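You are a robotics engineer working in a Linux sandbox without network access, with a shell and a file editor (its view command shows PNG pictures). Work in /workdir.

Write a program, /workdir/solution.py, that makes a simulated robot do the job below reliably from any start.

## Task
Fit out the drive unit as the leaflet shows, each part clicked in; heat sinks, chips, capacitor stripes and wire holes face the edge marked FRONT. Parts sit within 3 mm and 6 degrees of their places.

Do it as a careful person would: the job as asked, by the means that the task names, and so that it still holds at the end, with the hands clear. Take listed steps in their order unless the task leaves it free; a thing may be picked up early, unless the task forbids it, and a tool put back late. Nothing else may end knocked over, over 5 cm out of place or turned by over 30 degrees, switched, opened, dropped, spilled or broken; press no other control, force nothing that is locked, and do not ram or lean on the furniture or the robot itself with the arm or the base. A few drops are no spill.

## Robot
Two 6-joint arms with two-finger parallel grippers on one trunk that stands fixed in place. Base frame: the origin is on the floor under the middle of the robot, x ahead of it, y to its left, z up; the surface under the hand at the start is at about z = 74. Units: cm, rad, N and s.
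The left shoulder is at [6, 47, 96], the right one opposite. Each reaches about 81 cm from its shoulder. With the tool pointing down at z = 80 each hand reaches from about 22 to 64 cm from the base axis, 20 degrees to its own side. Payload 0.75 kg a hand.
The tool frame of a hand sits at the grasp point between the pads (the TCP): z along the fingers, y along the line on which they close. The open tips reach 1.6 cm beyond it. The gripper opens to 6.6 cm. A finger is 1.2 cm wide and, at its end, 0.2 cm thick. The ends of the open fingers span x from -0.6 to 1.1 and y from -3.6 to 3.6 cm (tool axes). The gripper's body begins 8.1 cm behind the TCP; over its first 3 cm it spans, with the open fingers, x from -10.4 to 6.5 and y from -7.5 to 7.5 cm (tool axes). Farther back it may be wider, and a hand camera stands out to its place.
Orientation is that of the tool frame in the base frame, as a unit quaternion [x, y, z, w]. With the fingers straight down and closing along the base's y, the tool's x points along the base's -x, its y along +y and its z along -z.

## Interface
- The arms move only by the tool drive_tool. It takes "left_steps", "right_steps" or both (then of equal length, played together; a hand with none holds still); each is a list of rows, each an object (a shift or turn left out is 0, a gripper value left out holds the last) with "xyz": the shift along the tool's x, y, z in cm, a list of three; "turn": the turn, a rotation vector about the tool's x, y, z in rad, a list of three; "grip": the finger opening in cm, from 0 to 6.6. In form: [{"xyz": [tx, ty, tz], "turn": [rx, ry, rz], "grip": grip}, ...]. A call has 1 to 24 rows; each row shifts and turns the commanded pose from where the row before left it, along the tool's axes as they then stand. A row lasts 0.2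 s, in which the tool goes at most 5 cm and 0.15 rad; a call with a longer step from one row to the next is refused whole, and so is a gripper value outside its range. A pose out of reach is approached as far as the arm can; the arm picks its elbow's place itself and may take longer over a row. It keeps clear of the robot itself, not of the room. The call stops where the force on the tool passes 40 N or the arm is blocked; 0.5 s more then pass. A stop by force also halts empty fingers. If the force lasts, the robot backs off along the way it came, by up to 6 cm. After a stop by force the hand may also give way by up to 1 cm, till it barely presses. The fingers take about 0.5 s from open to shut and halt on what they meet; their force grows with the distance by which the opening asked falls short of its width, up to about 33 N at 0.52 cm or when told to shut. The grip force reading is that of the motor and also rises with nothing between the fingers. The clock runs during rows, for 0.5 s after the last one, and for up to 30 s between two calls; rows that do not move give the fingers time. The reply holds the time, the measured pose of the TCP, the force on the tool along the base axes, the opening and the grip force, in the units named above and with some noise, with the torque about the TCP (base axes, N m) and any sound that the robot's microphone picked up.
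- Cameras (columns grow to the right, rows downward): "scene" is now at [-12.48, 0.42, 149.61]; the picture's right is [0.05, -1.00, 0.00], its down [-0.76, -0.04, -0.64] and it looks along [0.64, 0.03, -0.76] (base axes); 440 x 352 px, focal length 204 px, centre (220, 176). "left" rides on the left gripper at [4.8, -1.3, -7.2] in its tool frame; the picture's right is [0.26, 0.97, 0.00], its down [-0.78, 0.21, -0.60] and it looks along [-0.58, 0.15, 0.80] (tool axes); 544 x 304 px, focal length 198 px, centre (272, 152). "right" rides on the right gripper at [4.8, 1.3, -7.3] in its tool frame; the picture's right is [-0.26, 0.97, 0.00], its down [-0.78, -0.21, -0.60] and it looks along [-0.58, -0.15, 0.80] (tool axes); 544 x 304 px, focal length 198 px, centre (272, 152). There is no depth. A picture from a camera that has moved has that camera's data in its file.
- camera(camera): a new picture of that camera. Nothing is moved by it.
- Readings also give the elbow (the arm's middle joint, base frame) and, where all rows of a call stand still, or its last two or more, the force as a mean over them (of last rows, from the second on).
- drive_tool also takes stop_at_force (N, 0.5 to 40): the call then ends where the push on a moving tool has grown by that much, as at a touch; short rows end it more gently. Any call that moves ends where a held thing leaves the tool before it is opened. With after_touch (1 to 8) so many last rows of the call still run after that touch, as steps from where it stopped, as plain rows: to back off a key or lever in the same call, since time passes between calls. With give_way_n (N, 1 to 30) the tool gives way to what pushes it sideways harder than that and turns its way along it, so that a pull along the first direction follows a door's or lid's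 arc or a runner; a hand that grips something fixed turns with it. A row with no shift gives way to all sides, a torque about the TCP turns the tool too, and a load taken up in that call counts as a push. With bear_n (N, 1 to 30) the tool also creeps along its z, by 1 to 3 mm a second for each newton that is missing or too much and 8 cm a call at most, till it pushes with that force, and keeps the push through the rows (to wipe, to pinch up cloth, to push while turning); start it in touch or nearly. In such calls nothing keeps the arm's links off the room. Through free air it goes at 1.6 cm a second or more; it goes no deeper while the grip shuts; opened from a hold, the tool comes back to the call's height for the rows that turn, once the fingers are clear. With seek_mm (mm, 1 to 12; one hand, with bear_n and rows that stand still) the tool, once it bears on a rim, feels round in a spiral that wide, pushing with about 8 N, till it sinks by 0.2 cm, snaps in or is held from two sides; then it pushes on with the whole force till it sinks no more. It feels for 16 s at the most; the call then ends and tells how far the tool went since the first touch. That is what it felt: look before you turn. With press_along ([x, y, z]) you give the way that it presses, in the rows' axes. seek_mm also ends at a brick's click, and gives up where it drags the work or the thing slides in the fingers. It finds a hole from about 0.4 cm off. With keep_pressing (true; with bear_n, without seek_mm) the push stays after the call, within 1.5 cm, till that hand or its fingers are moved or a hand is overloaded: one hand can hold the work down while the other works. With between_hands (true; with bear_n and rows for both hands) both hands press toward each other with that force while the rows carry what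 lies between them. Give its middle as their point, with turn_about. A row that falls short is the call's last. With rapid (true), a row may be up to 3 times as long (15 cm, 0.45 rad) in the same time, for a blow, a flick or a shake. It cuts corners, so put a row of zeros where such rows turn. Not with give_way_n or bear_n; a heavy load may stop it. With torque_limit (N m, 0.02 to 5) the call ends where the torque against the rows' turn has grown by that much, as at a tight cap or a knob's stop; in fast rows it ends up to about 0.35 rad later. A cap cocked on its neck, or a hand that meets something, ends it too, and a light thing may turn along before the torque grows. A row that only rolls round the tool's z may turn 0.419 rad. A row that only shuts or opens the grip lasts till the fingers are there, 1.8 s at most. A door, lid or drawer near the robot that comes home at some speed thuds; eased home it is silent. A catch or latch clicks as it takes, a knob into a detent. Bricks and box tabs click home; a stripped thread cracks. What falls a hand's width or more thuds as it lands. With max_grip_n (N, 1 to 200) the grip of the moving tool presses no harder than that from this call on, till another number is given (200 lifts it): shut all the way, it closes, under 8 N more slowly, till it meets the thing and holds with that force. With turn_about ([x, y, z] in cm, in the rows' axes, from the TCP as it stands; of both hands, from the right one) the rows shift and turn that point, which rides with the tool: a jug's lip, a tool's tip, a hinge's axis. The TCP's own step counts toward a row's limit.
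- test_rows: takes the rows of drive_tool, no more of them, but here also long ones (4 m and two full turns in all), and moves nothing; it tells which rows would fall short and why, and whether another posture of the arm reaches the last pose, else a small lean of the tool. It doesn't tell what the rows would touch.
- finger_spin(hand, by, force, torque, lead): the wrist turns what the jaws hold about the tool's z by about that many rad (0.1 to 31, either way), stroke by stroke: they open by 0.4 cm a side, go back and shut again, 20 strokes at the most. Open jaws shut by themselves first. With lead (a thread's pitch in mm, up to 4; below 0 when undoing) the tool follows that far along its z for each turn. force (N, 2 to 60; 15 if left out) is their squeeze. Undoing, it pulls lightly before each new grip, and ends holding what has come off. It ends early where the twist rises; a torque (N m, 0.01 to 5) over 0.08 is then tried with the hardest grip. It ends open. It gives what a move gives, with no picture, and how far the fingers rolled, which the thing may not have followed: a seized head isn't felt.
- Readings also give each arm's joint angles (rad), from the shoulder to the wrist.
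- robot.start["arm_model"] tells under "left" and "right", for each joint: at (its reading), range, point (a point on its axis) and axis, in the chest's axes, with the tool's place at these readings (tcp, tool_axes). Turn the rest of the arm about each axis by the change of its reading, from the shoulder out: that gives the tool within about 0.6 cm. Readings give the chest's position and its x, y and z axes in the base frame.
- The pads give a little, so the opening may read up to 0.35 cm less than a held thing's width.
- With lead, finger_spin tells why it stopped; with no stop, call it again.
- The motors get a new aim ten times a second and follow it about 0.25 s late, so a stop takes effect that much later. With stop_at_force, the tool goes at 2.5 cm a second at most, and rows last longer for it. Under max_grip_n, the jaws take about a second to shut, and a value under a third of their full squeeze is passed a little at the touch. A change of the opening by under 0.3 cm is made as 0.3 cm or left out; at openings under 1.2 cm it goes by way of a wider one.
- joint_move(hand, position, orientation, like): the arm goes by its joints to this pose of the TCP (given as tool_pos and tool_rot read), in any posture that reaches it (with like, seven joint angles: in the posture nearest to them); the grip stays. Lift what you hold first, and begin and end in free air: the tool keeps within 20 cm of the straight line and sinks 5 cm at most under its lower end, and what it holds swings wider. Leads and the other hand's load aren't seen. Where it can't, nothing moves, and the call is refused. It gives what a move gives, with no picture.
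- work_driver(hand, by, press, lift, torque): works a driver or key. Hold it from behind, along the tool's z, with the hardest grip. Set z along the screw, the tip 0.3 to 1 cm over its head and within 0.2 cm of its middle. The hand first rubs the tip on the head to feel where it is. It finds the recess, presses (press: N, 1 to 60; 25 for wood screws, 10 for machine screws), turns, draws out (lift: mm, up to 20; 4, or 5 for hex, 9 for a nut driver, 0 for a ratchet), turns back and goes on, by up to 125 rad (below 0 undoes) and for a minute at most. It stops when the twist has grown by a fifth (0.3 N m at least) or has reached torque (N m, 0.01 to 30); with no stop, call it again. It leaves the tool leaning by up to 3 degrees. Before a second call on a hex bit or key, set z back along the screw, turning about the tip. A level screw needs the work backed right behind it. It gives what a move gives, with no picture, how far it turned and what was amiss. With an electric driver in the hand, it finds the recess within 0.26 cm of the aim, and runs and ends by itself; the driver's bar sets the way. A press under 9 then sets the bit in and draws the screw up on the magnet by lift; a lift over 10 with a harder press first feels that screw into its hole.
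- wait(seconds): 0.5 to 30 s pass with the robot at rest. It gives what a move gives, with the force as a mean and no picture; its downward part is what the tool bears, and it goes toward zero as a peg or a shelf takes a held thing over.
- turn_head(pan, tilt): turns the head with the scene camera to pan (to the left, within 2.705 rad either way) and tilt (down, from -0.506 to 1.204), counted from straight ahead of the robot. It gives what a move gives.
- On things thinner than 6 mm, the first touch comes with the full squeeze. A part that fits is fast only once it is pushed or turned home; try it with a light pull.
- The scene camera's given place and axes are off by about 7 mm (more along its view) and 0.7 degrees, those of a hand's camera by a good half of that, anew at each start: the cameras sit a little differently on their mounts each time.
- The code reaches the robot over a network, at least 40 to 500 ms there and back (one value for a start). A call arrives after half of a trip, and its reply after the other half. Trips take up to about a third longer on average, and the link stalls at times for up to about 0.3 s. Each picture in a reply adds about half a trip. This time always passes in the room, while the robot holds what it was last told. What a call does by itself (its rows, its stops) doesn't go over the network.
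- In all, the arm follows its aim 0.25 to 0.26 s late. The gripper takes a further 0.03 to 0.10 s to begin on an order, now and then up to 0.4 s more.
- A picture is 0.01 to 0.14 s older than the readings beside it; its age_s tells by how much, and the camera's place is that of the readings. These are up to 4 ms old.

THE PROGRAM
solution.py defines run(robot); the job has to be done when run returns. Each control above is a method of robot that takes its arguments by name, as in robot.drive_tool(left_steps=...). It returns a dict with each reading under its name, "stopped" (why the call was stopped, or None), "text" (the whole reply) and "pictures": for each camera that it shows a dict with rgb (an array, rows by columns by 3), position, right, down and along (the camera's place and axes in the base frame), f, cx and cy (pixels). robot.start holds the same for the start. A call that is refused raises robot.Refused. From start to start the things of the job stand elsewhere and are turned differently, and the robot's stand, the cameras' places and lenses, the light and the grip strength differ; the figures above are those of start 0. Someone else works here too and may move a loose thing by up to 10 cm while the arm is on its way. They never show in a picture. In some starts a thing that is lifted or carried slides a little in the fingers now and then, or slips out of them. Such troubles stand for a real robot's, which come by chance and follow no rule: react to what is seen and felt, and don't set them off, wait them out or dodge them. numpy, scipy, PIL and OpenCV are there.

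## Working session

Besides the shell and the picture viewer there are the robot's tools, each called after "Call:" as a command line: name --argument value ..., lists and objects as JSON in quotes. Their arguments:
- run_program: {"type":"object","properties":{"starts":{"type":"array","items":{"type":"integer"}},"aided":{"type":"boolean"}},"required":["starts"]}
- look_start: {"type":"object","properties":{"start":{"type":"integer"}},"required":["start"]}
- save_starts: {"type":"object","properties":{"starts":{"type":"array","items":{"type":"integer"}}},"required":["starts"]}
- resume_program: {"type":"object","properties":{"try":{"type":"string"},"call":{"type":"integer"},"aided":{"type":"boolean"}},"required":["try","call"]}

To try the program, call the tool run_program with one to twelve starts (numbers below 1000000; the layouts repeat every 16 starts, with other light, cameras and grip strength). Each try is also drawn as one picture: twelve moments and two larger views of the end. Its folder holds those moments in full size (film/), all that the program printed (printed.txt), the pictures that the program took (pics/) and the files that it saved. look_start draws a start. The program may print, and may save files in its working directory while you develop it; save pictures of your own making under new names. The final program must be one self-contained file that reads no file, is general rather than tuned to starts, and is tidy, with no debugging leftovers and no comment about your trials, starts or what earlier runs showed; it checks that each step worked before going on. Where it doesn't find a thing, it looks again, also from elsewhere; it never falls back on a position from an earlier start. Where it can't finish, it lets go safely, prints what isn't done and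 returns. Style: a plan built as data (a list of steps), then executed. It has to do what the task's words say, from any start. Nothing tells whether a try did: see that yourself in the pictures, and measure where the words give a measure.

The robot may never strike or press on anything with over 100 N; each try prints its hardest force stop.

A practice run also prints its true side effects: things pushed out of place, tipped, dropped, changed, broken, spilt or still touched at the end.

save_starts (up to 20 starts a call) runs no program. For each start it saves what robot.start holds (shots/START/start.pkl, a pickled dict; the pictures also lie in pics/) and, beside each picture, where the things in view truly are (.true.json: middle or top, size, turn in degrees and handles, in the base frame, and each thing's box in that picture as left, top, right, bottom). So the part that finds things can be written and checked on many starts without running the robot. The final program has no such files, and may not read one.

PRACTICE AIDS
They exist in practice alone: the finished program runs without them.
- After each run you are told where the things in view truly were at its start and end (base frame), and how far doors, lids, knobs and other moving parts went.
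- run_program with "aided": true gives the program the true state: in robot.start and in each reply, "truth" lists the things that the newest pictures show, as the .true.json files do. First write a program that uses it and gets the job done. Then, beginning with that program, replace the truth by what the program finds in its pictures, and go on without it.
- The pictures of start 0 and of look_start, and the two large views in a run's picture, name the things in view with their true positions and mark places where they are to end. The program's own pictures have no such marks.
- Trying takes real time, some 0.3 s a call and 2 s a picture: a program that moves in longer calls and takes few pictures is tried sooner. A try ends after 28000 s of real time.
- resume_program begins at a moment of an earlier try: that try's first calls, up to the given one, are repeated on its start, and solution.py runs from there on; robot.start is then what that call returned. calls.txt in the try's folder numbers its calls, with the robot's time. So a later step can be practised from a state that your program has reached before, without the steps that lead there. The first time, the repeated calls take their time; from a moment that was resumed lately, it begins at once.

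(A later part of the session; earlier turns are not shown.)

Call:
resume_program --try "040_start184" --call 777 --aided true

```text
start 184: the program ran to its end; ended at 1127 s after 14 calls; force stops 0; side effects: none; picture: runs/041_start184/film.png
truly, at the start (base frame, cm): drive unit middle [48.4, -9.9, 76.0], turned 2.0 degrees; power card middle [52.5, 32.0, 77.0], turned -90.0 degrees; power card middle [52.5, 25.0, 77.0], turned -90.0 degrees; power card middle [52.5, 18.0, 77.0], turned -90.0 degrees; control card middle [47.0, 22.0, 77.0], turned -90.0 degrees; relay middle [60.1, 9.2, 75.8], turned 55.0 degrees; relay middle [67.5, 31.7, 75.8], turned -20.0 degrees; relay middle [60.0, 14.9, 75.8], turned -163.0 degrees; capacitor middle [52.1, -29.0, 76.0], turned -139.0 degrees; capacitor middle [44.4, -32.5, 76.0], turned -93.0 degrees; choke middle [40.2, -24.3, 75.2], turned 55.0 degrees; choke middle [67.5, -33.8, 75.2], turned 156.0 degrees; blue fuse middle [42.2, 6.2, 74.4], turned -161.0 degrees; red fuse middle [26.4, 16.0, 74.4], turned -142.0 degrees; yellow fuse middle [50.7, 6.0, 74.4], turned -71.0 degrees; three-way terminal block middle [26.1, -9.2, 75.3], turned 123.0 degrees
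truly, at the end (base frame, cm): drive unit middle [48.4, -10.0, 76.0], turned 2.0 degrees; power card middle [44.7, -3.6, 79.2], turned 1.0 degrees; power card middle [51.3, -3.4, 79.3], turned 2.0 degrees; power card middle [38.1, -3.8, 79.3], turned 2.0 degrees; control card middle [58.2, -2.8, 79.2], turned 3.0 degrees; relay middle [42.1, -8.2, 78.4], turned 3.0 degrees; relay middle [46.9, -8.0, 78.4], turned -179.0 degrees; relay middle [37.3, -8.3, 78.4], turned -177.0 degrees; capacitor middle [52.8, -7.6, 78.7], turned 2.0 degrees; capacitor middle [58.6, -7.4, 78.7], turned 1.0 degrees; choke middle [52.9, -12.4, 77.9], turned -178.0 degrees; choke middle [58.7, -12.2, 77.9], turned -178.0 degrees; yellow fuse middle [47.0, -12.7, 78.3], turned 2.0 degrees; three-way terminal block middle [37.8, -17.7, 78.0], turned 1.0 degrees; five-way terminal block middle [44.6, -17.5, 78.0], turned 2.0 degrees; two-way terminal block middle [51.1, -17.3, 78.0], turned 2.0 degrees
measured 18 of 18; unseen []
 worst offset mm 1.1 power card
 worst turn deg 1.0 power card
 worst tilt deg 1.0 power card
```

```bash
cd /workdir && cp /tmp/final_040.py solution.py; grep -n "^TRIES" solution.py; grep -n "is not where it was" -B32 -A12 solution.py; cat tmp/pm.py; ls runs/040_start187/pics | grep png | wc -l; ls runs/040_start187/pics | grep png | tr '\n' ' ' | sed 's/.png//g; s/_right/r/g; s/_left/l/g; s/_scene/S/g'
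```

```text
2127:TRIES = 16
1541-
1542-    def overview(self):
1543-        """The scene camera's picture, with the arms out of the way."""
1544-        for arm in self.body.arms:
1545-            self.body.park(arm)
1546-        view = View(self.robot.camera(camera='scene')['pictures']['scene'])
1547-        view.pose = view.pose if self.scene is None else self.scene
1548-        for arm in self.body.arms:
1549-            view = view.without(self.outline(view, arm))
1550-        return Scan(view, self.room)
1551-
1552-    def find_board(self):
1553-        """The board's pose as the scene camera has it; the head turns if it is not in sight."""
1554-        for pan, tilt in ((0, 0.9), (0.35, 0.95), (-0.35, 0.95), (0, 0.9)):
1555-            scan = self.overview()
1556-            pose = scan.slab(board_shape(self.room.filled), ('pcb', 'leaf'), PCB, 1, self.room.board)
1557-            if pose is not None:
1558-                self.put_board(pose)
1559-                return scan, pose
1560-            self.body.note(self.robot.turn_head(pan=pan, tilt=tilt))
1561-            self.scene = None
1562-        raise Setback('the drive unit is not in sight')
1563-
1564-    def keep_board(self, view):
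1565-        """The board's pose in a view that ought to show it well; it is sought anew if it has been moved."""
1566-        pose = self.sight_board(view)
1567-        if pose is None:
1568-            self.put_board(self.room.board)
1569-            pose = self.sight_board(view, 200)
1570-        if pose is None:
1571-            self.body.glide(view.arm, shifted(view.arm.pose, 4 * Z))
1572-            self.find_board()
1573:            raise Setback('the drive unit is not where it was')
1574-        return pose
1575-
1576-    def calibrate(self, arm):
1577-        """Looks at the board from several sides; tells whether it was seen."""
1578-        away = self.room.board[:3, 3] - arm.shoulder
1579-        heading, reach = rot_z(np.arctan2(away[1], away[0])), min(norm(away[:2]), 56)
1580-        views = [self.view(arm)]
1581-        for spin, tilt, short, height in ((0, 10, 0, 92), (70, 0, 3, 86), (-70, 15, 2, 87)):
1582-            rot = heading @ rot_y(-tilt * DEG) @ rot_z(spin * DEG) @ DOWN
1583-            for back in range(short, 30, 3):
1584-                pose = pose_of(arm.shoulder * (1, 1, 0) + heading @ (reach - back, 0, height), rot)
1585-                if self.body.room_for(arm, arm.joints_for(pose), OPEN, self.room.boxes()).min() > 2.9:
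--
2250-        arm.hold = arm.mount @ firm.pose
2251-        return view
2252-
2253-    def inspect(self, arm):
2254-        """Finds how a part lies in the hand, from two pictures over the bare mat laid on each other."""
2255-        views = []
2256-        for spin in (-0.25, 0.25):
2257-            self.body.travel(arm, pose_of((33, 46 * arm.side, 94), rot_z(spin) @ DOWN))
2258-            views.append(self.view_held(arm))
2259-        view = views[1]
2260-        view.rgb = cv2.addWeighted(views[0].rgb, 0.5, view.rgb, 0.5, 0)
2261-        fit = fit_held(arm, view, 1, 1)
2262-        for twist, swivels in ((0.7, [0]), (4, np.linspace(-0.26, 0.26, 5))):
2263-            slides = itertools.product(np.linspace(-1.05, 1.05, 7), np.linspace(-1.5, 1.5, 6), swivels)
2264-            looser = fit_held(arm, view, 4, twist, slides)
2265-            fit = looser if has_slid(arm.part.shape, fit, looser, 1.08) else fit
2266-        arm.hold = arm.mount @ fit.pose
2267-        self.unsure, self.inspections = False, self.inspections + 1
2268-
2269-    def roomy_gap(self, arm, part, pose, gaps):
2270-        """Of these openings the widest that leaves room round the fingers near a part, else the one with most room."""
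2271-        boxes = [box for box in self.room.boxes(part) if box is not BENCH]
2272-        room = clearance(boxes, placed(pose, hand_balls(arm.side, gaps)))
2273-        return gaps[np.argmax(np.minimum(room, 0.5) + gaps / 5 * (room > 0.2))]
2274-
2275-    def pick(self, planner, planned, arm, skew, grip):
2276-        body, cost = self.body, planner.pick_cost(planned, arm, planned.turned(skew), grip)
2277-        before = backed_off(planned.turned(skew) @ grip.poses)
2278-        self.go(arm, before, self.roomy_gap(arm, planned, before, opening(grip.widths, np.array([3.5, 2.5, 1.6]))))
2279-        part = self.eyes.read(self.eyes.view(arm), planned)
2280-        if not part:
2281-            self.eyes.lost.append(planned.middle)
2282:            raise Setback(f'the {planned.name} is not where it was')
2283-        if len(part.rivals) > 1 and part.looks < 4:
2284-            return self.eyes.make_sure(part)
2285-        pose = min(part.turned(skew) @ twins_of(part.kind), key=lambda twin: apart(twin, planned.turned(skew))[1])
2286-        if not part.like(planned, 0.15, 1) or norm(part.middle - planned.middle) > 1.5:
2287-            return None
2288-        if planner.pick_cost(part, arm, pose, grip) > cost + 0.3 * part.looks:
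2289-            return None
2290-        spares = np.array([1.6, 1.3, 1.0, 0.7]) + 3 * abs(skew)
2291-        gap = self.roomy_gap(arm, part, backed_off(pose @ grip.poses, 0.3), opening(grip.widths, spares))
2292-        pose = shifted(pose, -0.8 * part.sunk * Z)
2293-        goal, heights = pose @ grip.poses, carry(pose, part.shape.corners)[:, 2]
2294-        self.approach(arm, goal, gap)
# montage of a try's pictures between two picture numbers: run from to [cols scale step]
import sys,glob,cv2,numpy as np
a,b=int(sys.argv[2]),int(sys.argv[3]);C=int(sys.argv[4]) if len(sys.argv)>4 else 6;S=float(sys.argv[5]) if len(sys.argv)>5 else .5;K=int(sys.argv[6]) if len(sys.argv)>6 else 1
num=lambda f:int(f.split('/')[-1].split('_')[0]);T=[]
for f in sorted((f for f in glob.glob(f'/workdir/runs/{sys.argv[1]}/pics/*.png') if a<=num(f)<=b),key=num)[::K]:
    im=cv2.resize(cv2.imread(f),(int(544*S),int(304*S)),interpolation=cv2.INTER_AREA);im=(255*(im/255.)**.7).astype('uint8');cv2.putText(im,f.split('/')[-1][:-4],(2,12),0,.42,(0,255,255),1);T.append(im)
print(len(T))
while len(T)%C:T.append(T[0]*0)
cv2.imwrite('/workdir/tmp/a.png',np.vstack([np.hstack(T[i:i+C]) for i in range(0,len(T),C)]))
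168
000l 000r 000S 004S 005l 007l 010l 013l 016S 017r 019r 022r 025r 028S 030l 033l 035l 038l 040l 043l 045l 048r 050r 053r 055r 059l 062l 074l 078l 080l 102l 104l 106l 114l 118l 121l 144l 146l 148l 151l 160l 163l 165l 189l 199l 202l 204l 228l 237l 239l 242l 266l 275l 278l 280l 301l 312l 314l 317l 343r 351r 354r 359r 382r 389r 391r 406l 408l 410l 418l 420l 423l 447r 454r 457r 461r 485r 487r 489r 501l 506r 509l 512r 515l 520r 523l 526r 529l 534r 537r 543r 546r 548r 583l 587r 590l 593r 596l 599r 602l 606r 609l 612r 615l 618r 620r 627r 629r 631r 650l 663l 666l 668r 670r 676r 678r 680r 701l 711l 714l 716r 719r 725r 727r 729r 751l 768l 770l 772r 774r 787l 789r 791r 801l 803r 805r 813r 815r 817r 838r 847r 849r 851r 871r 873r 875r 884r 888r 890r 910r 912r 914r 923r 925r 927r 953r 955r 957r 963r 965r 978r 980r 982r 984r 986r 992r 995r 997r 
```

```bash
cd /workdir && python3 tmp/pm.py 040_start187 534 729 6 .5
```

```text
37
```

View /workdir/tmp/a.png

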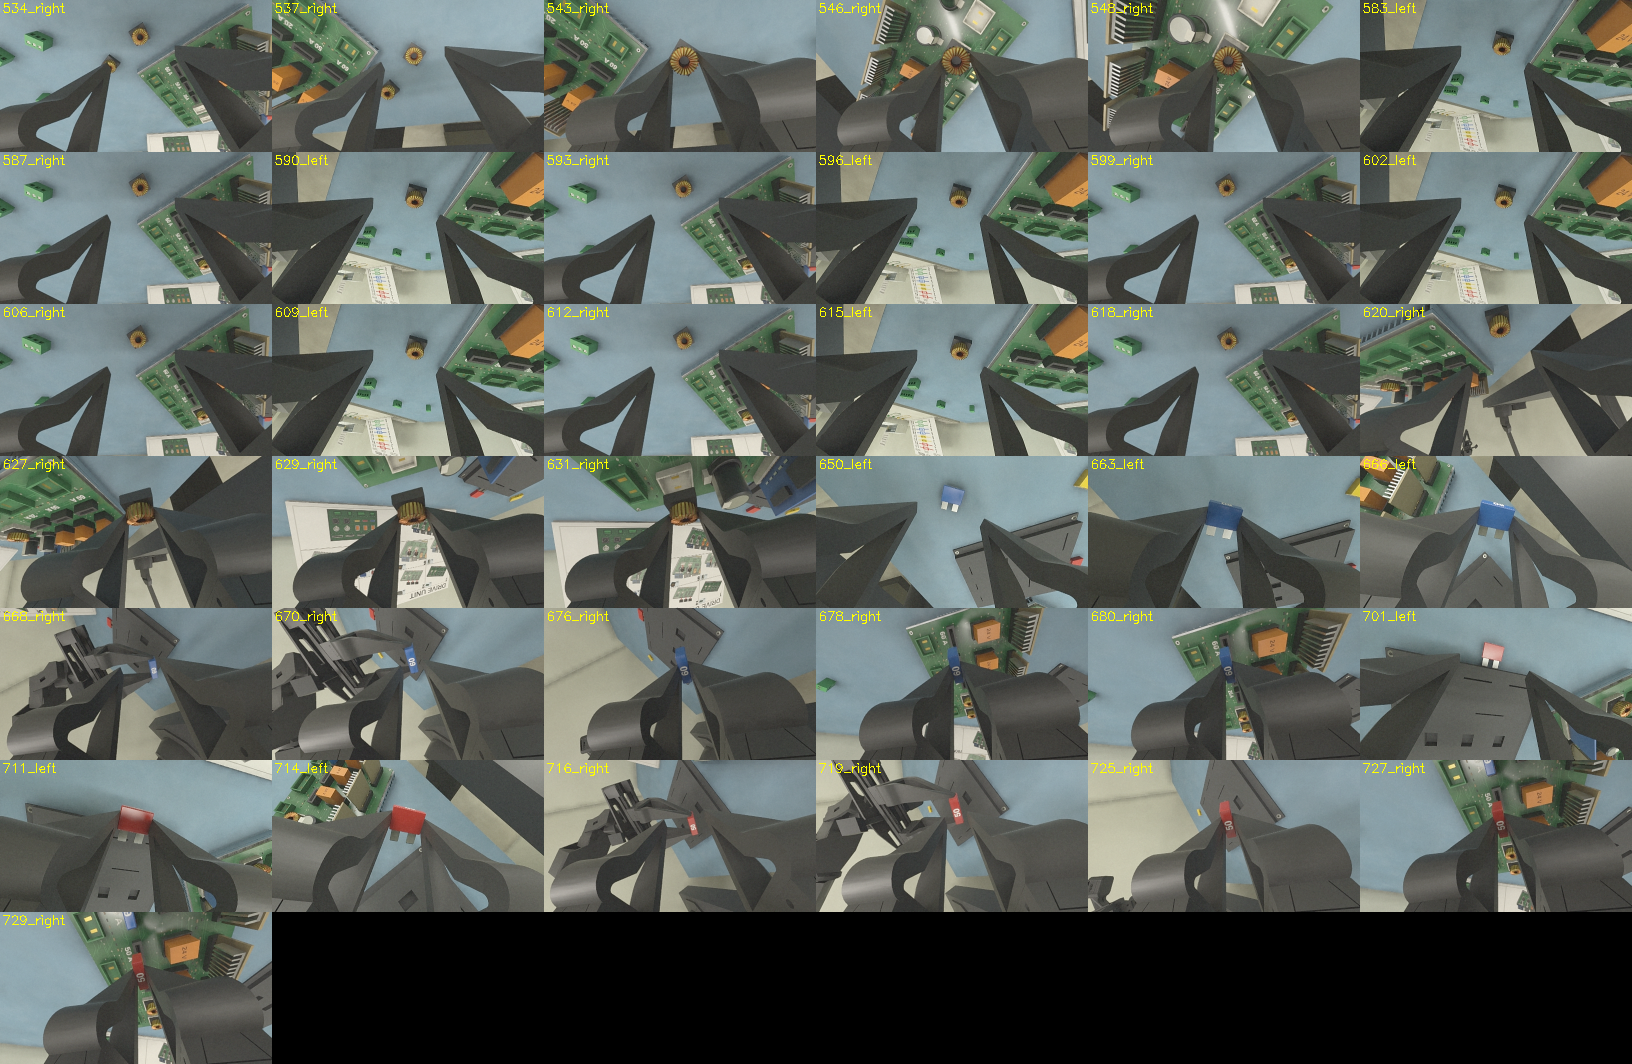

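```bash
cd /workdir && cat src/e_scan.py; cat tmp/lib.py
```

```text
# ---------------------------------------------------------------- telling things by their colours

# How much darker and brighter than its paint a surface may look, as logarithms.
SHADES = dict(mat=(-0.42, 0.3), steel=(-0.7, 0.3), white=(-0.55, 0.3), fin=(-1.2, 0.5), sleeve=(-0.6, 0.12),
              hole=(-1, 0.5), tan=(-1.0, 0.2), copper=(-0.9, 0.25), black=(-0.8, 0.25), navy=(-0.7, 0.35))
FACES = [np.eye(3), rot_x(np.pi), rot_x(np.pi / 2), rot_y(np.pi / 2), rot_x(-np.pi / 2), rot_y(-np.pi / 2)]
Blob = namedtuple('Blob', 'place pixel names whole')


def balanced(rgb):
    """A picture with its colours set right by the mat, which is bluer than the robot and other dark things."""
    few = rgb[::3, ::3].reshape(-1, 3)
    dark = few[few.sum(1) <= np.percentile(few.sum(1), 25)].mean(0) + 1
    red, green, blue = (few * dark[1] / dark).T
    bluish = few[(blue > 1.22 * red) & (blue < 2 * red) & (green > 1.05 * red) & (blue > 1.05 * green) & (blue > 77)]
    return rgb * np.float32(PAINT['mat'] / np.median(np.vstack([bluish, [PAINT['mat']] * 300]), 0))


def tones_of(rgb):
    return np.log(np.asarray(rgb, 'f') + 12) @ np.array([[1, -0.5, 1 / 3], [-1, -0.5, 1 / 3], [0, 1, 1 / 3]], 'f')


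def misfit(tones, paint, glare=0):
    """How unlike a paint, with this much of a lamp mirrored in it, each pixel is, from 0 to 5."""
    u, v, light = tones_of(np.hypot(PAINT[paint], glare * np.array(PAINT['white'])))
    vivid, (darkest, brightest) = np.hypot(u, v), SHADES.get(paint, (-0.7, 0.2))
    spreads = [[0.05 + 0.2 * vivid], [0.035 + 0.07 * vivid], [0.1]]
    axes = np.array([[u, v, 0], [-v, u, 0], [0, 0, vivid]]) / vivid / spreads
    off = np.abs(cv2.transform(tones, np.c_[axes, -axes @ (u, v, light + (darkest + brightest) / 2)]))
    off[..., 2] = (off[..., 2] - 5 * (brightest - darkest)).clip(0)
    return np.minimum(cv2.transform(off * off, np.full((1, 3), 0.5)), 5)


def opened(mask, size):
    return cv2.morphologyEx(mask.astype(np.uint8), cv2.MORPH_OPEN, np.ones((size, size), np.uint8))


def islands(mask, least=1):
    """The pixel places of each connected area, the largest first."""
    _, labels, stats, _ = cv2.connectedComponentsWithStats(mask.astype(np.uint8))
    order = 1 + np.argsort(-stats[1:, cv2.CC_STAT_AREA])
    return [np.argwhere(labels == i)[:, ::-1] + 0.5 for i in order if stats[i, cv2.CC_STAT_AREA] >= least]


def hull_of(pixels, like):
    return cv2.fillConvexPoly(np.zeros(like.shape, np.uint8), cv2.convexHull(pixels.astype(np.int32)), 1)


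def rests_of(kind):
    """The ways a part can lie."""
    if kind.sort == 'capacitor':
        return FACES[:2] + [FACES[2] @ rot_z(roll) for roll in np.arange(6) * np.pi / 3]
    if kind.paint == 'navy':
        return FACES[::2]
    return FACES[:{1: 6, 2: 4, 4: 3}[kind.turns]]


class Scan:
    """A view read against what is known of the room."""

    def __init__(self, view, room):
        self.view, self.room = view, room
        tones = tones_of(balanced(blur(view.rgb.astype('f'), 0.5)))
        self.misfits = {paint: misfit(tones, paint) for paint in PAINT}
        for paint, glare in itertools.product(('blue', 'red', 'yellow', 'orange', 'green', 'steel'), (0.4, 0.62)):
            self.misfits[paint] = np.minimum(self.misfits[paint], misfit(tones, paint, glare) + 0.7)
        self.misfits['fin'] = np.min([self.misfits[mirrored] for mirrored in ('fin', 'steel', 'sleeve', 'mat')], 0)
        patches = islands(opened(self.misfits['mat'] < 1, 5), 300)
        self.mat = hull_of(np.vstack(patches + [np.zeros((0 if patches else 1, 2))]), view.free)
        self.known = self.near = self.ground = None

    def expect(self):
        """Works out how unlike the known things and the mat each pixel is."""
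        view, shape = self.view, self.room.shape()
        faces, self.near = view.draw(carry(inverse(view.pose), shape.quads))
        paints = np.r_[0, np.array([list(PAINT).index(p) for p in shape.paints])[shape.patch]][faces]
        self.ground = np.full(faces.shape, 5, 'f')
        for i in np.flatnonzero(np.bincount(paints.ravel())):
            np.minimum(self.ground, self.misfits[list(PAINT)[i]], self.ground, where=grow(np.uint8(paints == i), 2) > 0)
        self.known = self.mat | (paints > 0)
        for box in self.room.leaflet + [STAND]:
            self.known &= view.draw(carry(inverse(view.pose), quads_of(box)))[1] <= self.near
        self.ground[self.known == 0] = 1.5

    def blobs(self, afar=False):
        """The spots that nothing known accounts for."""
        view = self.view
        self.expect()
        usable = self.known * (view.free > 0)
        paints = {kind.paint for kind in KINDS.values()} | {'black', 'steel'}
        likest = np.min([self.misfits[paint] for paint in paints], 0)
        odd = (self.ground > (3.5 if afar else likest + 2)) * usable
        edge = grow(np.pad(np.uint8(view.free[1:-1, 1:-1] == 0), 1, constant_values=1), 3)
        unknown = grow(1 - self.known, 3)
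        odd = opened(odd, 2) if afar else opened(cv2.morphologyEx(odd, cv2.MORPH_CLOSE, np.ones((3, 3))), 3)
        blobs = []
        for pixels in islands(odd, 6):
            pixel = pixels.mean(0)
            place = view.places(pixel, TABLE + 1.5)
            place = view.places(pixel, self.room.heights(place[None])[0] + 1.5)
            u, v = pixels.T.astype(int)
            each = (carry(inverse(view.pose), place)[2] / view.f) ** 2
            areas = {name: (self.misfits[kind.paint][v, u] < 2).sum() * each for name, kind in KINDS.items()}
            names = [name for name in KINDS if areas[name] > max(0.25 * max(areas.values()), 0.2)]
            if len(u) * each > 1.2:
                whole = not edge[v, u].any() and unknown[v, u].mean() < 0.2
                blobs.append(Blob(place, pixel, names or ['capacitor'], whole))
        return blobs

    def hides(self, part, near):
        """Where a known thing is well in front of a part that has these inverse depths."""
        return self.near > near * (1 + self.near * (0.3 if part.kind.sort == 'card' and part.pose[2, 2] > 0.9 else 1.2))

    def shown(self, part):
        """Row, column and paint of the pixels at which a part is in sight."""
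        view, shape, pose = self.view, part.shape, inverse(self.view.pose) @ part.pose
        faces, near = view.draw(carry(pose, shape.quads))
        v, u = np.nonzero(faces * ~self.hides(part, near) * view.free)
        return v, u, np.array(shape.paints)[shape.patch[faces[v, u] - 1]]

    def lacks(self, part):
        """Whether a part ought to be in plain sight and is not."""
        v, u, paints = self.shown(part)
        there = grow(opened(self.misfits[part.kind.paint] < 3, 2), 2)[v, u][paints == part.kind.paint]
        whole = len(there) > 250 and min(u.min(), v.min(), self.view.width - u.max(), self.view.height - v.max()) > 5
        return whole and there.mean() < 0.2

    def guesses(self, name, pixel):
        """Rough poses of a part near a pixel, each after its score and the name."""
        view, kind = self.view, KINDS[name]
        shape, camera = kind.shape, inverse(view.pose)
        around = circle(0, 0, 1.2, 0, 6) + view.places(pixel, TABLE + 2)
        levels = set(self.room.heights(around).round(1))
        levels |= {TABLE + 0.4} if TABLE + 1.3 in levels else set()
        size = view.f * norm(shape.high - shape.low) / max(carry(camera, around[0])[2], 6)
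        scale = max(1, round(size / 26))
        reach, half = 8, int(0.7 * size / scale) + 1
        paints = sorted(set(shape.paints))
        cut = partial(cv2.getRectSubPix, patchSize=(2 * scale * (half + reach),) * 2, center=tuple(pixel - 0.5))
        maps = np.dstack([shrink(cut((self.ground - self.misfits[paint]) * view.free), scale) for paint in paints])
        windows = np.lib.stride_tricks.sliding_window_view(maps, (2 * half, 2 * half, len(paints)))
        inks = np.vstack([np.zeros(len(paints)), np.array(shape.paints)[shape.patch, None] == paints]).astype('f')
        centre = (np.array([view.cx, view.cy]) - pixel) / scale + half
        lies = [(rot_z(yaw * DEG) @ rest, floor - ((shape.quads - shape.middle) @ rest[2]).min())
                for floor in levels for rest in rests_of(kind)
                for yaw in range(0, 360 // kind.turns if abs(rest[2, 2]) > 0.5 else 360, 15)]
        stamps = []
        for rot, height in lies:
            quads = carry(camera @ pose_of(view.places(pixel, height), rot), shape.quads - shape.middle)
            stamps.append(inks[draw(quads, view.f / scale, *centre, 2 * half, 2 * half)[0]].ravel())
        found = []
        for (rot, height), scores in zip(lies, np.array(stamps) @ windows.reshape(-1, len(stamps[0])).T):
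            offset = np.array(divmod(scores.argmax(), 2 * reach + 1))[::-1] - reach
            place = view.places(pixel + scale * offset, height)
            score = scores.max() * scale ** 2 * (1.1 if rot[2, 2] > 0.9 else 1)
            found.append((score, name, pose_of(place - rot @ shape.middle, rot)))
        return found

    def refine(self, part, odds=1.0, reach=0):
        """A part fitted to this view and scored."""
        view, pose = self.view, inverse(self.view.pose) @ part.pose
        near = grow(view.draw(carry(pose, part.shape.quads))[1], 3)
        clear = view.without((near > 0) & self.hides(part, near))
        start = slide(clear, part.shape, pose, 2, reach)[1] if reach else pose
        fit = Fit(clear, part.shape, start, (2, 2, 1, 1, 1), part.info, pose)
        part = Part(part.name, view.pose @ fit.pose, part.info + fit.info)
        v, u, paints = self.shown(part)
        gain = self.ground[v, u].sum() - sum(self.misfits[paint][v, u] @ (paints == paint) for paint in set(paints))
        part.match, part.gain = fit.match, gain / (len(u) + 30)
        if fit.match > 0.55 and gain > 0.9 * (len(u) + 30):
            part.score = odds * (gain + 4 * fit.evidence()) * (1.04 if part.pose[2, 2] > 0.9 else 1)
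        return part

    def follow(self, part, odds=1.0):
        """A part that is known from another view, fitted to this one."""
        info = np.linalg.inv(np.linalg.inv(part.info) + np.diag(np.repeat((0.35, 0.8 * DEG), 3) ** 2))
        return self.refine(Part(part.name, part.pose, info), odds, 14)

    def recognise(self, names, pixel, earlier=None):
        """The part that lies at a pixel, with the rivals that are nearly as likely; or None."""
        rough = sorted((guess for name in names for guess in self.guesses(name, pixel)), key=lambda guess: -guess[0])
        chosen = []
        for score, name, pose in rough:
            if len(chosen) == 10 or score <= 0.75 * rough[0][0]:
                break
            part = self.room.lying(name, pose)
            if not any(part.like(other, 0.4) for other in chosen):
                chosen.append(part)
        found = [self.refine(part, 0.9) for part in chosen]
        found += [self.follow(rival, rival.score / earlier.score) for rival in earlier.rivals] if earlier else []
        found.sort(key=lambda part: -part.score)
        if not found or found[0].score <= 0:
            return None
        for part in found:
            if part.score > 0.82 * found[0].score and not any(part.like(other, 0.15) for other in found[0].rivals):
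                found[0].rivals.append(part)
        found[0].looks = earlier.looks + 1 if earlier else 1
        return found[0]

    def slab(self, shape, paints, height, turns, last=None):
        """The pose of a large, flat thing, sought by its paints and round where it was last seen; or None."""
        view = self.view
        mask = np.uint8(np.min([self.misfits[paint] for paint in paints], 0) < 2.5) * self.mat * (view.free > 0)
        rough = [] if last is None else [(last @ pose_of(rot=rot_z(0.24 * i)), 30) for i in range(-2, 3)]
        for pixels in islands(opened(cv2.morphologyEx(mask, cv2.MORPH_CLOSE, np.ones((7, 7))), 11), 400)[:2]:
            middle, _, angle = cv2.minAreaRect(view.places(pixels, TABLE + height)[:, :2].astype('f'))
            rough += [(pose_of((*middle, TABLE), rot_z((angle + 90 * i) * DEG)), 6) for i in range(4 // turns)]
        fits, prior = [], belief(np.eye(3), (3, 3, 0.1), (0.005, 0.005, 0.2))
        for pose, reach in rough:
            pose = inverse(view.pose) @ pose
            start = slide(view, shape, pose, 1, reach, (-0.08, 0, 0.08))[1]
            fits.append(Fit(view, shape, start, (1,) * 4, prior, pose))
        fit = max(fits, key=Fit.evidence, default=None)
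        return level(view.pose @ fit.pose) if fit and fit.match > 0.5 else None

    def leaflet(self):
        """A box round the leaflet, which leans back from the mat, in a list that may be empty."""
        view = self.view
        for pixels in islands(opened(self.misfits['white'] < 1.5, 2) > grow(1 - self.mat, 4), 200)[:1]:
            lowest = [(u, pixels[pixels[:, 0] == u, 1].max() + 0.5) for u in np.unique(pixels[:, 0])]
            places = view.places(lowest, TABLE)[:, :2]
            along, through = cv2.fitLine(places.astype('f'), cv2.DIST_L1, 0, 0.01, 0.01).reshape(2, 2)
            edge = places[np.abs((places - through) @ (along[1], -along[0])) < 2]
            foot = pose_of((*(edge[0] + edge[-1]) / 2, TABLE), rot_z(-np.arctan(along[0] / along[1])))
            start = slide(view, LEAFLET, inverse(view.pose) @ foot, 1, 4)[1]
            prior = belief(np.eye(3), (2, 2, 0.05), (0.01, 0.02, 0.1))
            fit = Fit(view, LEAFLET, start, (1,) * 4, prior, inverse(view.pose) @ foot)
            foot = level(view.pose @ fit.pose) if fit.match > 0.3 else foot
            return [box_of(foot @ pose_of(rot=rot_y(0.46)), (-0.3, -21.5, 0), (20, 21.5, 30))]
        return []


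import os;os.environ["OMP_NUM_THREADS"]=os.environ["OPENBLAS_NUM_THREADS"]="1"
import sys,glob,pickle,time,json,os
sys.path.insert(0,'/workdir/tmp')
for _f in sorted(glob.glob('/workdir/src/[a-z]_*.py')): exec(compile(open(_f).read(),_f,'exec'))
exec(open('/workdir/tmp/dev.py').read())
from mont import mont
from lay import layout
def survey(s):
    d=pickle.load(open(f'/workdir/runs/010_start{s}/survey.pkl','rb'));V=[]
    for x in d['views']:
        v=View.__new__(View);v.__dict__.update(x);v.free=v.free.astype('f');V.append(v)
    return d['board'],d['tray'],V
SUR=(96,98,99,101,102,107,108,109,110,111)
def load(p):
    f=open(p if p.endswith('.pkl') else f'/workdir/runs/{p}/rec.pkl','rb');o=[]
    while True:
        try:o.append(pickle.load(f))
        except (EOFError,pickle.UnpicklingError):return o
def jac(a,q):
    return np.array([np.r_[(a.links(q+d)[2][:3,3]-a.links(q)[2][:3,3]),vector_of(a.links(q+d)[2][:3,:3]@a.links(q)[2][:3,:3].T)] for d in 1e-5*np.eye(6)]).T/1e-5
def thaw(t):
    if t[0]=='Part':
        d={k:thaw(v) for k,v in t[1].items()};p=Part(d['name'],d['pose'],d['info']);p.__dict__.update(d)
        for r in t[2]:
            q=p
            if r:q=Part(*r[:3]);q.score=r[3]
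            p.rivals.append(q)
        return p
    if t[0] in('Box','Step'):return globals()[t[0]](*t[1])
    if t[0] in('list','tuple'):return (list if t[0]=='list' else tuple)(thaw(x) for x in t[1])
    return t[1]
exec(open('/workdir/tmp/replay.py').read())
_C={}
def runof(run):
    if run not in _C:_C.clear();_C[run]=(Fake(run),dict(load(f'/workdir/runs/{run}/snap.pkl')))
    return _C[run]
class _N:n=0;t=0;truth=[]
def restore(run,call):
    """state just before camera call number `call`"""
    global REC
    fake,S=runof(run);fake.i=call-1;F=Fitter(fake);REC=_N();REC.n=call;REC.truth=fake.R[call][2].get('truth',[])
    for o,d in zip((F.eyes,F.body,F.room,*F.body.arms),S[call-1]):o.__dict__.update({k:thaw(v) for k,v in d.items()})
    F.arm=F.body.arms[fake.R[call][1]['camera']=='right']
    return F
def quiet(show=False):
    global LOG,SAVE,SNAP
    SAVE=SNAP=lambda *a:None
    LOG=(lambda *a:print(*[round(float(x),2) if isinstance(x,(float,np.floating)) else x for x in a])) if show else SAVE
```

```bash
cd /workdir && cat src/g_eyes.py
```

```text
# ---------------------------------------------------------------- looking

# How far a hand's true pose strays from its calibrated one.
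STRAY = np.diag(np.repeat((0.06, 0.25 * DEG), 3) ** 2)


class Eyes:
    """Takes pictures, and learns the place of the board and the errors of the arms from them."""

    def __init__(self, body):
        self.body, self.robot, self.room = body, body.robot, body.room
        self.state = np.zeros(33)
        self.doubt = np.diag(np.r_[ARM_SPREADS, ARM_SPREADS, 0, 0, 0] ** 2)
        self.scene, self.hints, self.lost = None, [], []

    def view(self, arm, offer=False):
        """A picture by a hand's camera; the other arm counts as in the way unless it offers a part."""
        SNAP(self)  #D
        view = View(self.robot.camera(camera=arm.name)['pictures'][arm.name])
        view.arm, view.reading = arm, arm.reading
        return self.set_up(view, offer)

    def set_up(self, view, offer=False):
        arm = view.arm
        view.pose = arm.truly(view.reading) @ arm.mount
        view.free = 1 - grow(arm.fingers(view), 2)
        return view if offer else view.without(self.outline(view, self.body.other(arm)))

    def outline(self, view, arm):
        """The pixels that an arm covers in a view from elsewhere."""
        camera = inverse(view.pose)
        faces, _ = view.draw(carry(camera @ arm.pose, hand_shape(arm.gap, 11, arm.part, arm.hold).quads))
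        mask = grow(np.float32(faces > 0), 3)
        balls = np.vstack([placed(arm.pose, hand_balls(arm.side, 0, BODY)), link_balls(arm, arm.joints)])
        for *middle, radius in placed(camera, balls):
            if middle[2] > radius:
                pixel = view.pixels(np.array(middle)).astype(int).tolist()
                cv2.circle(mask, pixel, int(view.f * radius / middle[2]), 1, -1)
        return mask

    def adopt(self, state):
        self.state = state
        self.body.arms[0].errors, self.body.arms[1].errors = state[:15], state[15:30]
        self.room.board = pose_of((*state[30:32], TABLE), rot_z(state[32]))

    def put_board(self, pose):
        self.adopt(np.r_[self.state[:30], pose[:2, 3], np.arctan2(pose[1, 0], pose[0, 0])])
        self.doubt[30:] = self.doubt[:, 30:] = 0
        self.doubt[30:, 30:] = np.diag((2, 2, 0.04)) ** 2

    def board_from(self, view, state):
        errors = state[:15] if view.arm.side > 0 else state[15:30]
        camera = view.arm.truly(view.reading, errors) @ view.arm.mount
        return inverse(camera) @ pose_of((*state[30:32], TABLE), rot_z(state[32]))

    def linearised(self, view, state):
        pose = self.board_from(view, state)
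        slopes = np.array([step_between(pose, self.board_from(view, state + d)) for d in 1e-4 * np.eye(33)]).T / 1e-4
        lever = adjoint(inverse(view.arm.mount @ pose))
        return pose, slopes, slopes @ self.doubt @ slopes.T + lever @ STRAY @ lever.T

    def without_cards(self, view, board):
        """A view of the board at a pose without the fitted cards, which lean a little in their slots."""
        quads = [quads_of(box) for step in self.room.filled if KINDS[step.part].sort == 'card'
                 for box in boxes_of(KINDS[step.part], board @ seat_of(step))]
        return view.without(grow(view.draw(np.vstack(quads))[1], 2) > 0) if quads else view

    def sight_board(self, view, surprise=60):
        """The board's pose as this view has it, or None; if plain and no surprise, it refines the calibration."""
        shape, arm, clear = board_shape(self.room.filled), view.arm, view
        if arm.part:
            clear = view.without(view.draw(carry(inverse(arm.mount) @ arm.hold, arm.part.shape.quads))[0] > 0)
        self.doubt[30:, 30:] += np.diag((0.02, 0.02, 0.001)) ** 2
        expected, slopes, doubt = self.linearised(view, self.state)
        prior, starts, spread = np.linalg.inv(doubt), [expected], np.sqrt(np.trace(doubt[:3, :3]))
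        if spread > 0.45:
            shifts = itertools.product((-4, -2, 0, 2, 4) if spread > 1 else (0,), repeat=2)
            slid = [slide(clear, shape, expected @ pose_of((x, y, 0)), 4, 45, (-0.06, 0, 0.06)) for x, y in shifts]
            starts += [pose for _, pose in sorted(slid, key=lambda each: -each[0])[:4]]
        fits = (Fit(self.without_cards(clear, start), shape, start, (4, 4, 2, 2, 1, 1), prior, expected)
                for start in starts)
        fit = max(fits, key=Fit.evidence)
        miss = step_between(expected, fit.pose)
        LOG('  board', fit.match, miss @ prior @ miss, dstep(expected, fit.pose)); view.fit = fit  #D
        if fit.match < 0.45 or miss @ prior @ miss > surprise:
            return None
        if fit.match < 0.55 or miss @ prior @ miss > 60:
            return view.pose @ fit.pose
        state = self.state
        for _ in range(2):
            expected, slopes, doubt = self.linearised(view, state)
            miss = step_between(expected, fit.pose) + slopes @ (state - self.state)
            state = self.state + self.doubt @ slopes.T @ np.linalg.solve(doubt, miss)
        noise = np.linalg.inv(fit.info + 1e-3 * np.eye(6))
        self.doubt -= self.doubt @ slopes.T @ np.linalg.solve(doubt + noise, slopes @ self.doubt)
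        self.adopt(state)
        view.pose = view.arm.truly(view.reading) @ view.arm.mount
        return view.pose @ fit.pose

    def overview(self):
        """The scene camera's picture, with the arms out of the way."""
        for arm in self.body.arms:
            self.body.park(arm)
        view = View(self.robot.camera(camera='scene')['pictures']['scene'])
        view.pose = view.pose if self.scene is None else self.scene
        for arm in self.body.arms:
            view = view.without(self.outline(view, arm))
        return Scan(view, self.room)

    def find_board(self):
        """The board's pose as the scene camera has it; the head turns if it is not in sight."""
        for pan, tilt in ((0, 0.9), (0.35, 0.95), (-0.35, 0.95), (0, 0.9)):
            scan = self.overview()
            pose = scan.slab(board_shape(self.room.filled), ('pcb', 'leaf'), PCB, 1, self.room.board)
            if pose is not None:
                self.put_board(pose)
                return scan, pose
            self.body.note(self.robot.turn_head(pan=pan, tilt=tilt))
            self.scene = None
        raise Setback('the drive unit is not in sight')

    def keep_board(self, view):
        """The board's pose in a view that ought to show it well; it is sought anew if it has been moved."""
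        pose = self.sight_board(view)
        if pose is None:
            self.put_board(self.room.board)
            pose = self.sight_board(view, 200)
        if pose is None:
            self.body.glide(view.arm, shifted(view.arm.pose, 4 * Z))
            self.find_board()
            raise Setback('the drive unit is not where it was')
        return pose

    def calibrate(self, arm):
        """Looks at the board from several sides; tells whether it was seen."""
        away = self.room.board[:3, 3] - arm.shoulder
        heading, reach = rot_z(np.arctan2(away[1], away[0])), min(norm(away[:2]), 56)
        views = [self.view(arm)]
        for spin, tilt, short, height in ((0, 10, 0, 92), (70, 0, 3, 86), (-70, 15, 2, 87)):
            rot = heading @ rot_y(-tilt * DEG) @ rot_z(spin * DEG) @ DOWN
            for back in range(short, 30, 3):
                pose = pose_of(arm.shoulder * (1, 1, 0) + heading @ (reach - back, 0, height), rot)
                if self.body.room_for(arm, arm.joints_for(pose), OPEN, self.room.boxes()).min() > 2.9:
                    break
            self.body.travel(arm, pose, OPEN)
            views.append(self.view(arm))
        arm.find_mount(views)
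        seen = [self.sight_board(self.set_up(view)) is not None for view in views[1:]]
        self.body.park(arm)
        return sum(seen) > 1

    def get_bearings(self):
        """Finds board, leaflet and tray, and calibrates the arms and the scene camera on the board."""
        for arm in self.body.arms:
            scan, board = self.find_board()
            self.room.leaflet = scan.leaflet()
            if not self.calibrate(arm):
                raise Setback(f'the {arm.name} camera does not make out the drive unit')
        camera = scan.view.pose[:3, 3]
        a, b = (carry(pose, PCB * Z) - camera for pose in (board, self.room.board))
        correction = rot_of(np.cross(a, b) / norm(a) / norm(b))
        self.scene = scan.view.pose = pose_of(camera, correction @ scan.view.pose[:3, :3])
        self.room.leaflet, self.room.tray = scan.leaflet(), scan.slab(TRAY, ('black',), 1.3, 2)

    def sight_tray(self, view):
        prior = belief(np.eye(3), (0.5, 0.5, 0.3), 0.012)
        fit = Fit(view, TRAY, inverse(view.pose) @ self.room.tray, (4, 4, 2, 2), prior)
        LOG('  tray', fit.match, dstep(self.room.tray, view.pose @ fit.pose))  #D
        if fit.match > 0.55:
            self.room.tray = level(view.pose @ fit.pose)

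    def read(self, view, wanted=None):
        """Brings the room up to date with a view; gives the wanted part as it now lies, or None."""
        room = self.room
        if view.share_of(board_shape(room.filled), room.board) > 0.07:
            self.sight_board(view)
        if room.tray is not None and view.share_of(TRAY, room.tray) > 0.07:
            self.sight_tray(view)
        scan = Scan(view, room)
        if wanted:
            too_many = self.listed() - self.needed()
            room.parts = [part for part in room.parts if part is not wanted and (
                part.name not in too_many or norm(part.middle - wanted.middle) > 6.5)]
            self.follow_neighbours(scan, wanted.middle)
            scan.expect()
            pixel = view.pixels(carry(inverse(view.pose), wanted.middle))
            old = wanted  #D
            wanted = scan.recognise({rival.name for rival in wanted.rivals}, pixel, wanted)
            LOG('  wanted', wanted and (wanted.name, round(wanted.match, 2), round(float(wanted.gain), 1), dstep(old.pose, wanted.pose), len(wanted.rivals)))  #D
            if wanted:
                room.add(wanted)
        scan.expect()
        LOG('  gone', [part.name for part in room.parts if part is not wanted and scan.lacks(part)])  #D
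        room.parts = [part for part in room.parts if part is wanted or not scan.lacks(part)]
        if room.tray is not None:
            self.read_slots(scan, room.tray)
        for blob in scan.blobs():
            self.explain(scan, blob)
        SAVE('read', overlay(view, room.shape(), inverse(view.pose)))  #D
        return wanted

    def follow_neighbours(self, scan, place):
        """Corrects the places of the parts round a place."""
        for part in [part for part in self.room.parts if norm(part.middle - place) < 6.5]:
            self.room.parts.remove(part)
            scan.expect()
            seen = scan.follow(part)
            if seen.score and seen.match > 0.7 and norm(seen.middle - part.middle) < 1.5:
                for rival, shift in itertools.product(part.rivals, [(seen.middle - part.middle) * (1, 1, 0)]):
                    rival.pose = shifted(rival.pose, shift)
            self.room.parts.append(part)

    def read_slots(self, scan, tray):
        """Lists the cards that stand in the tray, which also tell which way round it lies."""
        for quarter, (name, x, y) in itertools.product(range(4), SLOTS):
            turned = tray @ pose_of(rot=rot_z(quarter * np.pi / 2))
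            card = self.room.lying(name, turned @ pose_of((x, y, SLOT_FLOOR)))
            near = norm(card.middle - scan.view.pose[:3, 3]) < 24
            if name in self.missing() and near and not self.known(card.middle) and len(scan.shown(card)[0]) > 500:
                card = scan.refine(card, reach=14)
                LOG('  slot', name, quarter, card.middle, card.match, card.gain)  #D
                if card.score and card.match > 0.75:
                    card.rivals, card.looks, self.room.tray = [card], 1, turned
                    self.room.add(card)

    def explain(self, scan, blob):
        """Lists the part that a spot shows, or keeps the spot for a nearer look."""
        sight, missing = blob.place - scan.view.pose[:3, 3], self.missing()
        on_board = self.room.off_board(blob.place) < 0
        names = [name for name in blob.names if name in missing or not on_board]
        if not names or self.known(blob.place) or norm(sight) > 45:
            return
        if blob.whole and norm(sight) < 24 and sight[2] < -0.65 * norm(sight):
            part = scan.recognise(names, blob.pixel)
            LOG('  blob', blob.place, part and (part.name, part.middle, 'up', part.pose[2, :3], round(part.match, 2), round(float(part.gain), 1), len(part.rivals)))  #D
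            if part and (self.known(part.middle) or part.name not in missing and self.near_alike(part)):
                return
            plain = part and part.match > 0.7 + 0.05 * on_board and part.gain > 1.4
            if plain or part and part.name in missing and not on_board:
                self.room.add(part)
                scan.expect()
                return
        self.hints.append((norm(sight) + 10 * on_board, blob))

    def known(self, place):
        """Whether a known part, loose or fitted, lies at a place."""
        room = self.room
        things = [(part.shape, part.pose) for part in room.parts]
        things += [(KINDS[step.part].shape, room.board @ seat_of(step)) for step in room.filled]
        return any(distances(box_of(pose, shape.low, shape.high), place) < 0.4 for shape, pose in things)

    def near_alike(self, part):
        return any(other.kind.paint == part.kind.paint and norm(other.middle - part.middle) < 4
                   for other in self.room.parts)

    def needed(self):
        return Counter(step.part for step in PLAN if step not in self.room.filled)

    def listed(self):
        parts = self.room.parts + [arm.part for arm in self.body.arms if arm.part]
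        return Counter(part.name for part in parts if not part.hopeless)

    def missing(self):
        return self.needed() - self.listed()

    def look_at(self, place, unlike=()):
        """A near view of a place by a free hand, or None."""
        body = self.body
        for distance, arm in itertools.product((10, 15, 20), sorted(body.arms, key=lambda arm: -arm.side * place[1])):
            if norm(body.other(arm).pose[:3, 3] - place) < 30:
                body.park(body.other(arm))
            pose = body.viewpoint(arm, place, distance, unlike)
            if pose is not None:
                body.travel(arm, pose, OPEN)
                return self.view(arm)
        return None

    def places(self, names, thorough):
        """Where to look for parts of these names, the likeliest places first."""
        def hinted(within, most):
            for _ in range(most):
                hints = [hint for hint in self.hints if hint[0] < within and not self.known(hint[1].place)
                         and set(hint[1].names) & set(self.missing()) & names]
                if hints:
                    place = min(hints, key=lambda hint: hint[0])[1].place
                    self.hints = [hint for hint in self.hints if norm(hint[1].place - place) > 3]
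                    yield place

        yield from self.lost
        yield from hinted(34, 3)
        blobs = sorted(self.overview().blobs(afar=True), key=lambda blob: (not names & set(blob.names), -blob.place[1]))
        yield from (blob.place for blob in blobs if self.room.off_board(blob.place) > 0 and abs(blob.place[1]) < 57)
        yield from hinted(45 if thorough else 24, 8)
        yield from (np.array([x, 44 * side, TABLE + 1.5]) for side in (1, -1) for x in (34, 48))
        yield from hinted(45 if thorough else 24, 4)
        if thorough:
            over = carry(self.room.board, list(itertools.product((-9, 0, 9), (-5, 5), [PCB + 1])))
            around = [(x, y, TABLE + 1.5) for y in range(48, -49, -16) for x in (24, 40, 56, 72)]
            for place in itertools.chain(over, around):
                yield np.array(place)
                yield from hinted(34, 2)

    def search(self, name=None):
        """Looks round for all parts that are still to be fitted, or everywhere for one of a name."""
        def found():
            within_reach = {part.name for part in self.room.parts if not part.hopeless}
            return name in within_reach if name else not self.missing()

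        if name and not found():
            # The part may have been taken for another of its colour.
            paint = KINDS[name].paint
            self.room.parts = [part for part in self.room.parts if part.name == name or part.kind.paint != paint]
        looks = []
        for place in self.places({name} if name else set(KINDS), bool(name)) if self.lost or not found() else ():
            sights = [sight for spot, sight in looks if norm(spot - place) < 3]
            if len(sights) < 2 and not self.known(place):
                LOG(' look at', place, len(sights))  #D
                view = self.look_at(place, sights)
                if view:
                    looks.append((place, place - view.pose[:3, 3]))
                    self.read(view)
            if found():
                break
        self.lost = []
        for part in [part for part in self.room.parts if part.name == name and not found()]:
            self.make_sure(part)

    def look_over(self, step):
        """How far from its place a near view shows a fitted part; None if it is not made out."""
        view = self.look_at(carry(self.room.board @ seat_of(step), KINDS[step.part].shape.middle))
        if not view or self.sight_board(view) is None:
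            return 0.0
        seated = Part(step.part, self.room.board @ seat_of(step), belief(np.eye(3), 0.5, 0.15))
        scan = Scan(view, copy(self.room))
        scan.room.mark(step, False)
        scan.expect()
        seen = scan.refine(seated, reach=24)
        LOG('  LOOKED', step.part, bool(seen.score), seen.match, seen.gain, dstep(seated.pose, seen.pose), norm(seen.middle - seated.middle))  #D
        return norm(seen.middle - seated.middle) if seen.score else 0.45

    def find_popped(self, place):
        """Lists as loose again the part near a place that sits worst in its socket, unless all sit well."""
        near = [step for step in self.room.filled if norm(((self.room.board @ seat_of(step))[:3, 3] - place)[:2]) < 10]
        off, step = max(((self.look_over(step), step) for step in near), default=(0, None))
        if off > 0.35:
            self.room.mark(step, False)
            self.lost.append(self.room.put(step.part, self.room.board @ seat_of(step)).middle)

    def make_sure(self, part):
        """Looks at a part from more sides while it might lie another way than is thought."""
        sights = []
        while part in self.room.parts and (len(part.rivals) > 1 or part.hopeless) and len(sights) < 3:
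            LOG(' make sure', part.name, [round(float(r.score / part.score), 2) for r in part.rivals])  #D
            view = self.look_at(part.middle, sights)
            if not view:
                break
            sights.append(part.middle - view.pose[:3, 3])
            seen = self.read(view, part)
            if not seen and part.looks > 1 and not part.hopeless:
                self.room.parts = [other for other in self.room.parts if norm(other.middle - part.middle) > 1] + [part]
            part = seen or part
```

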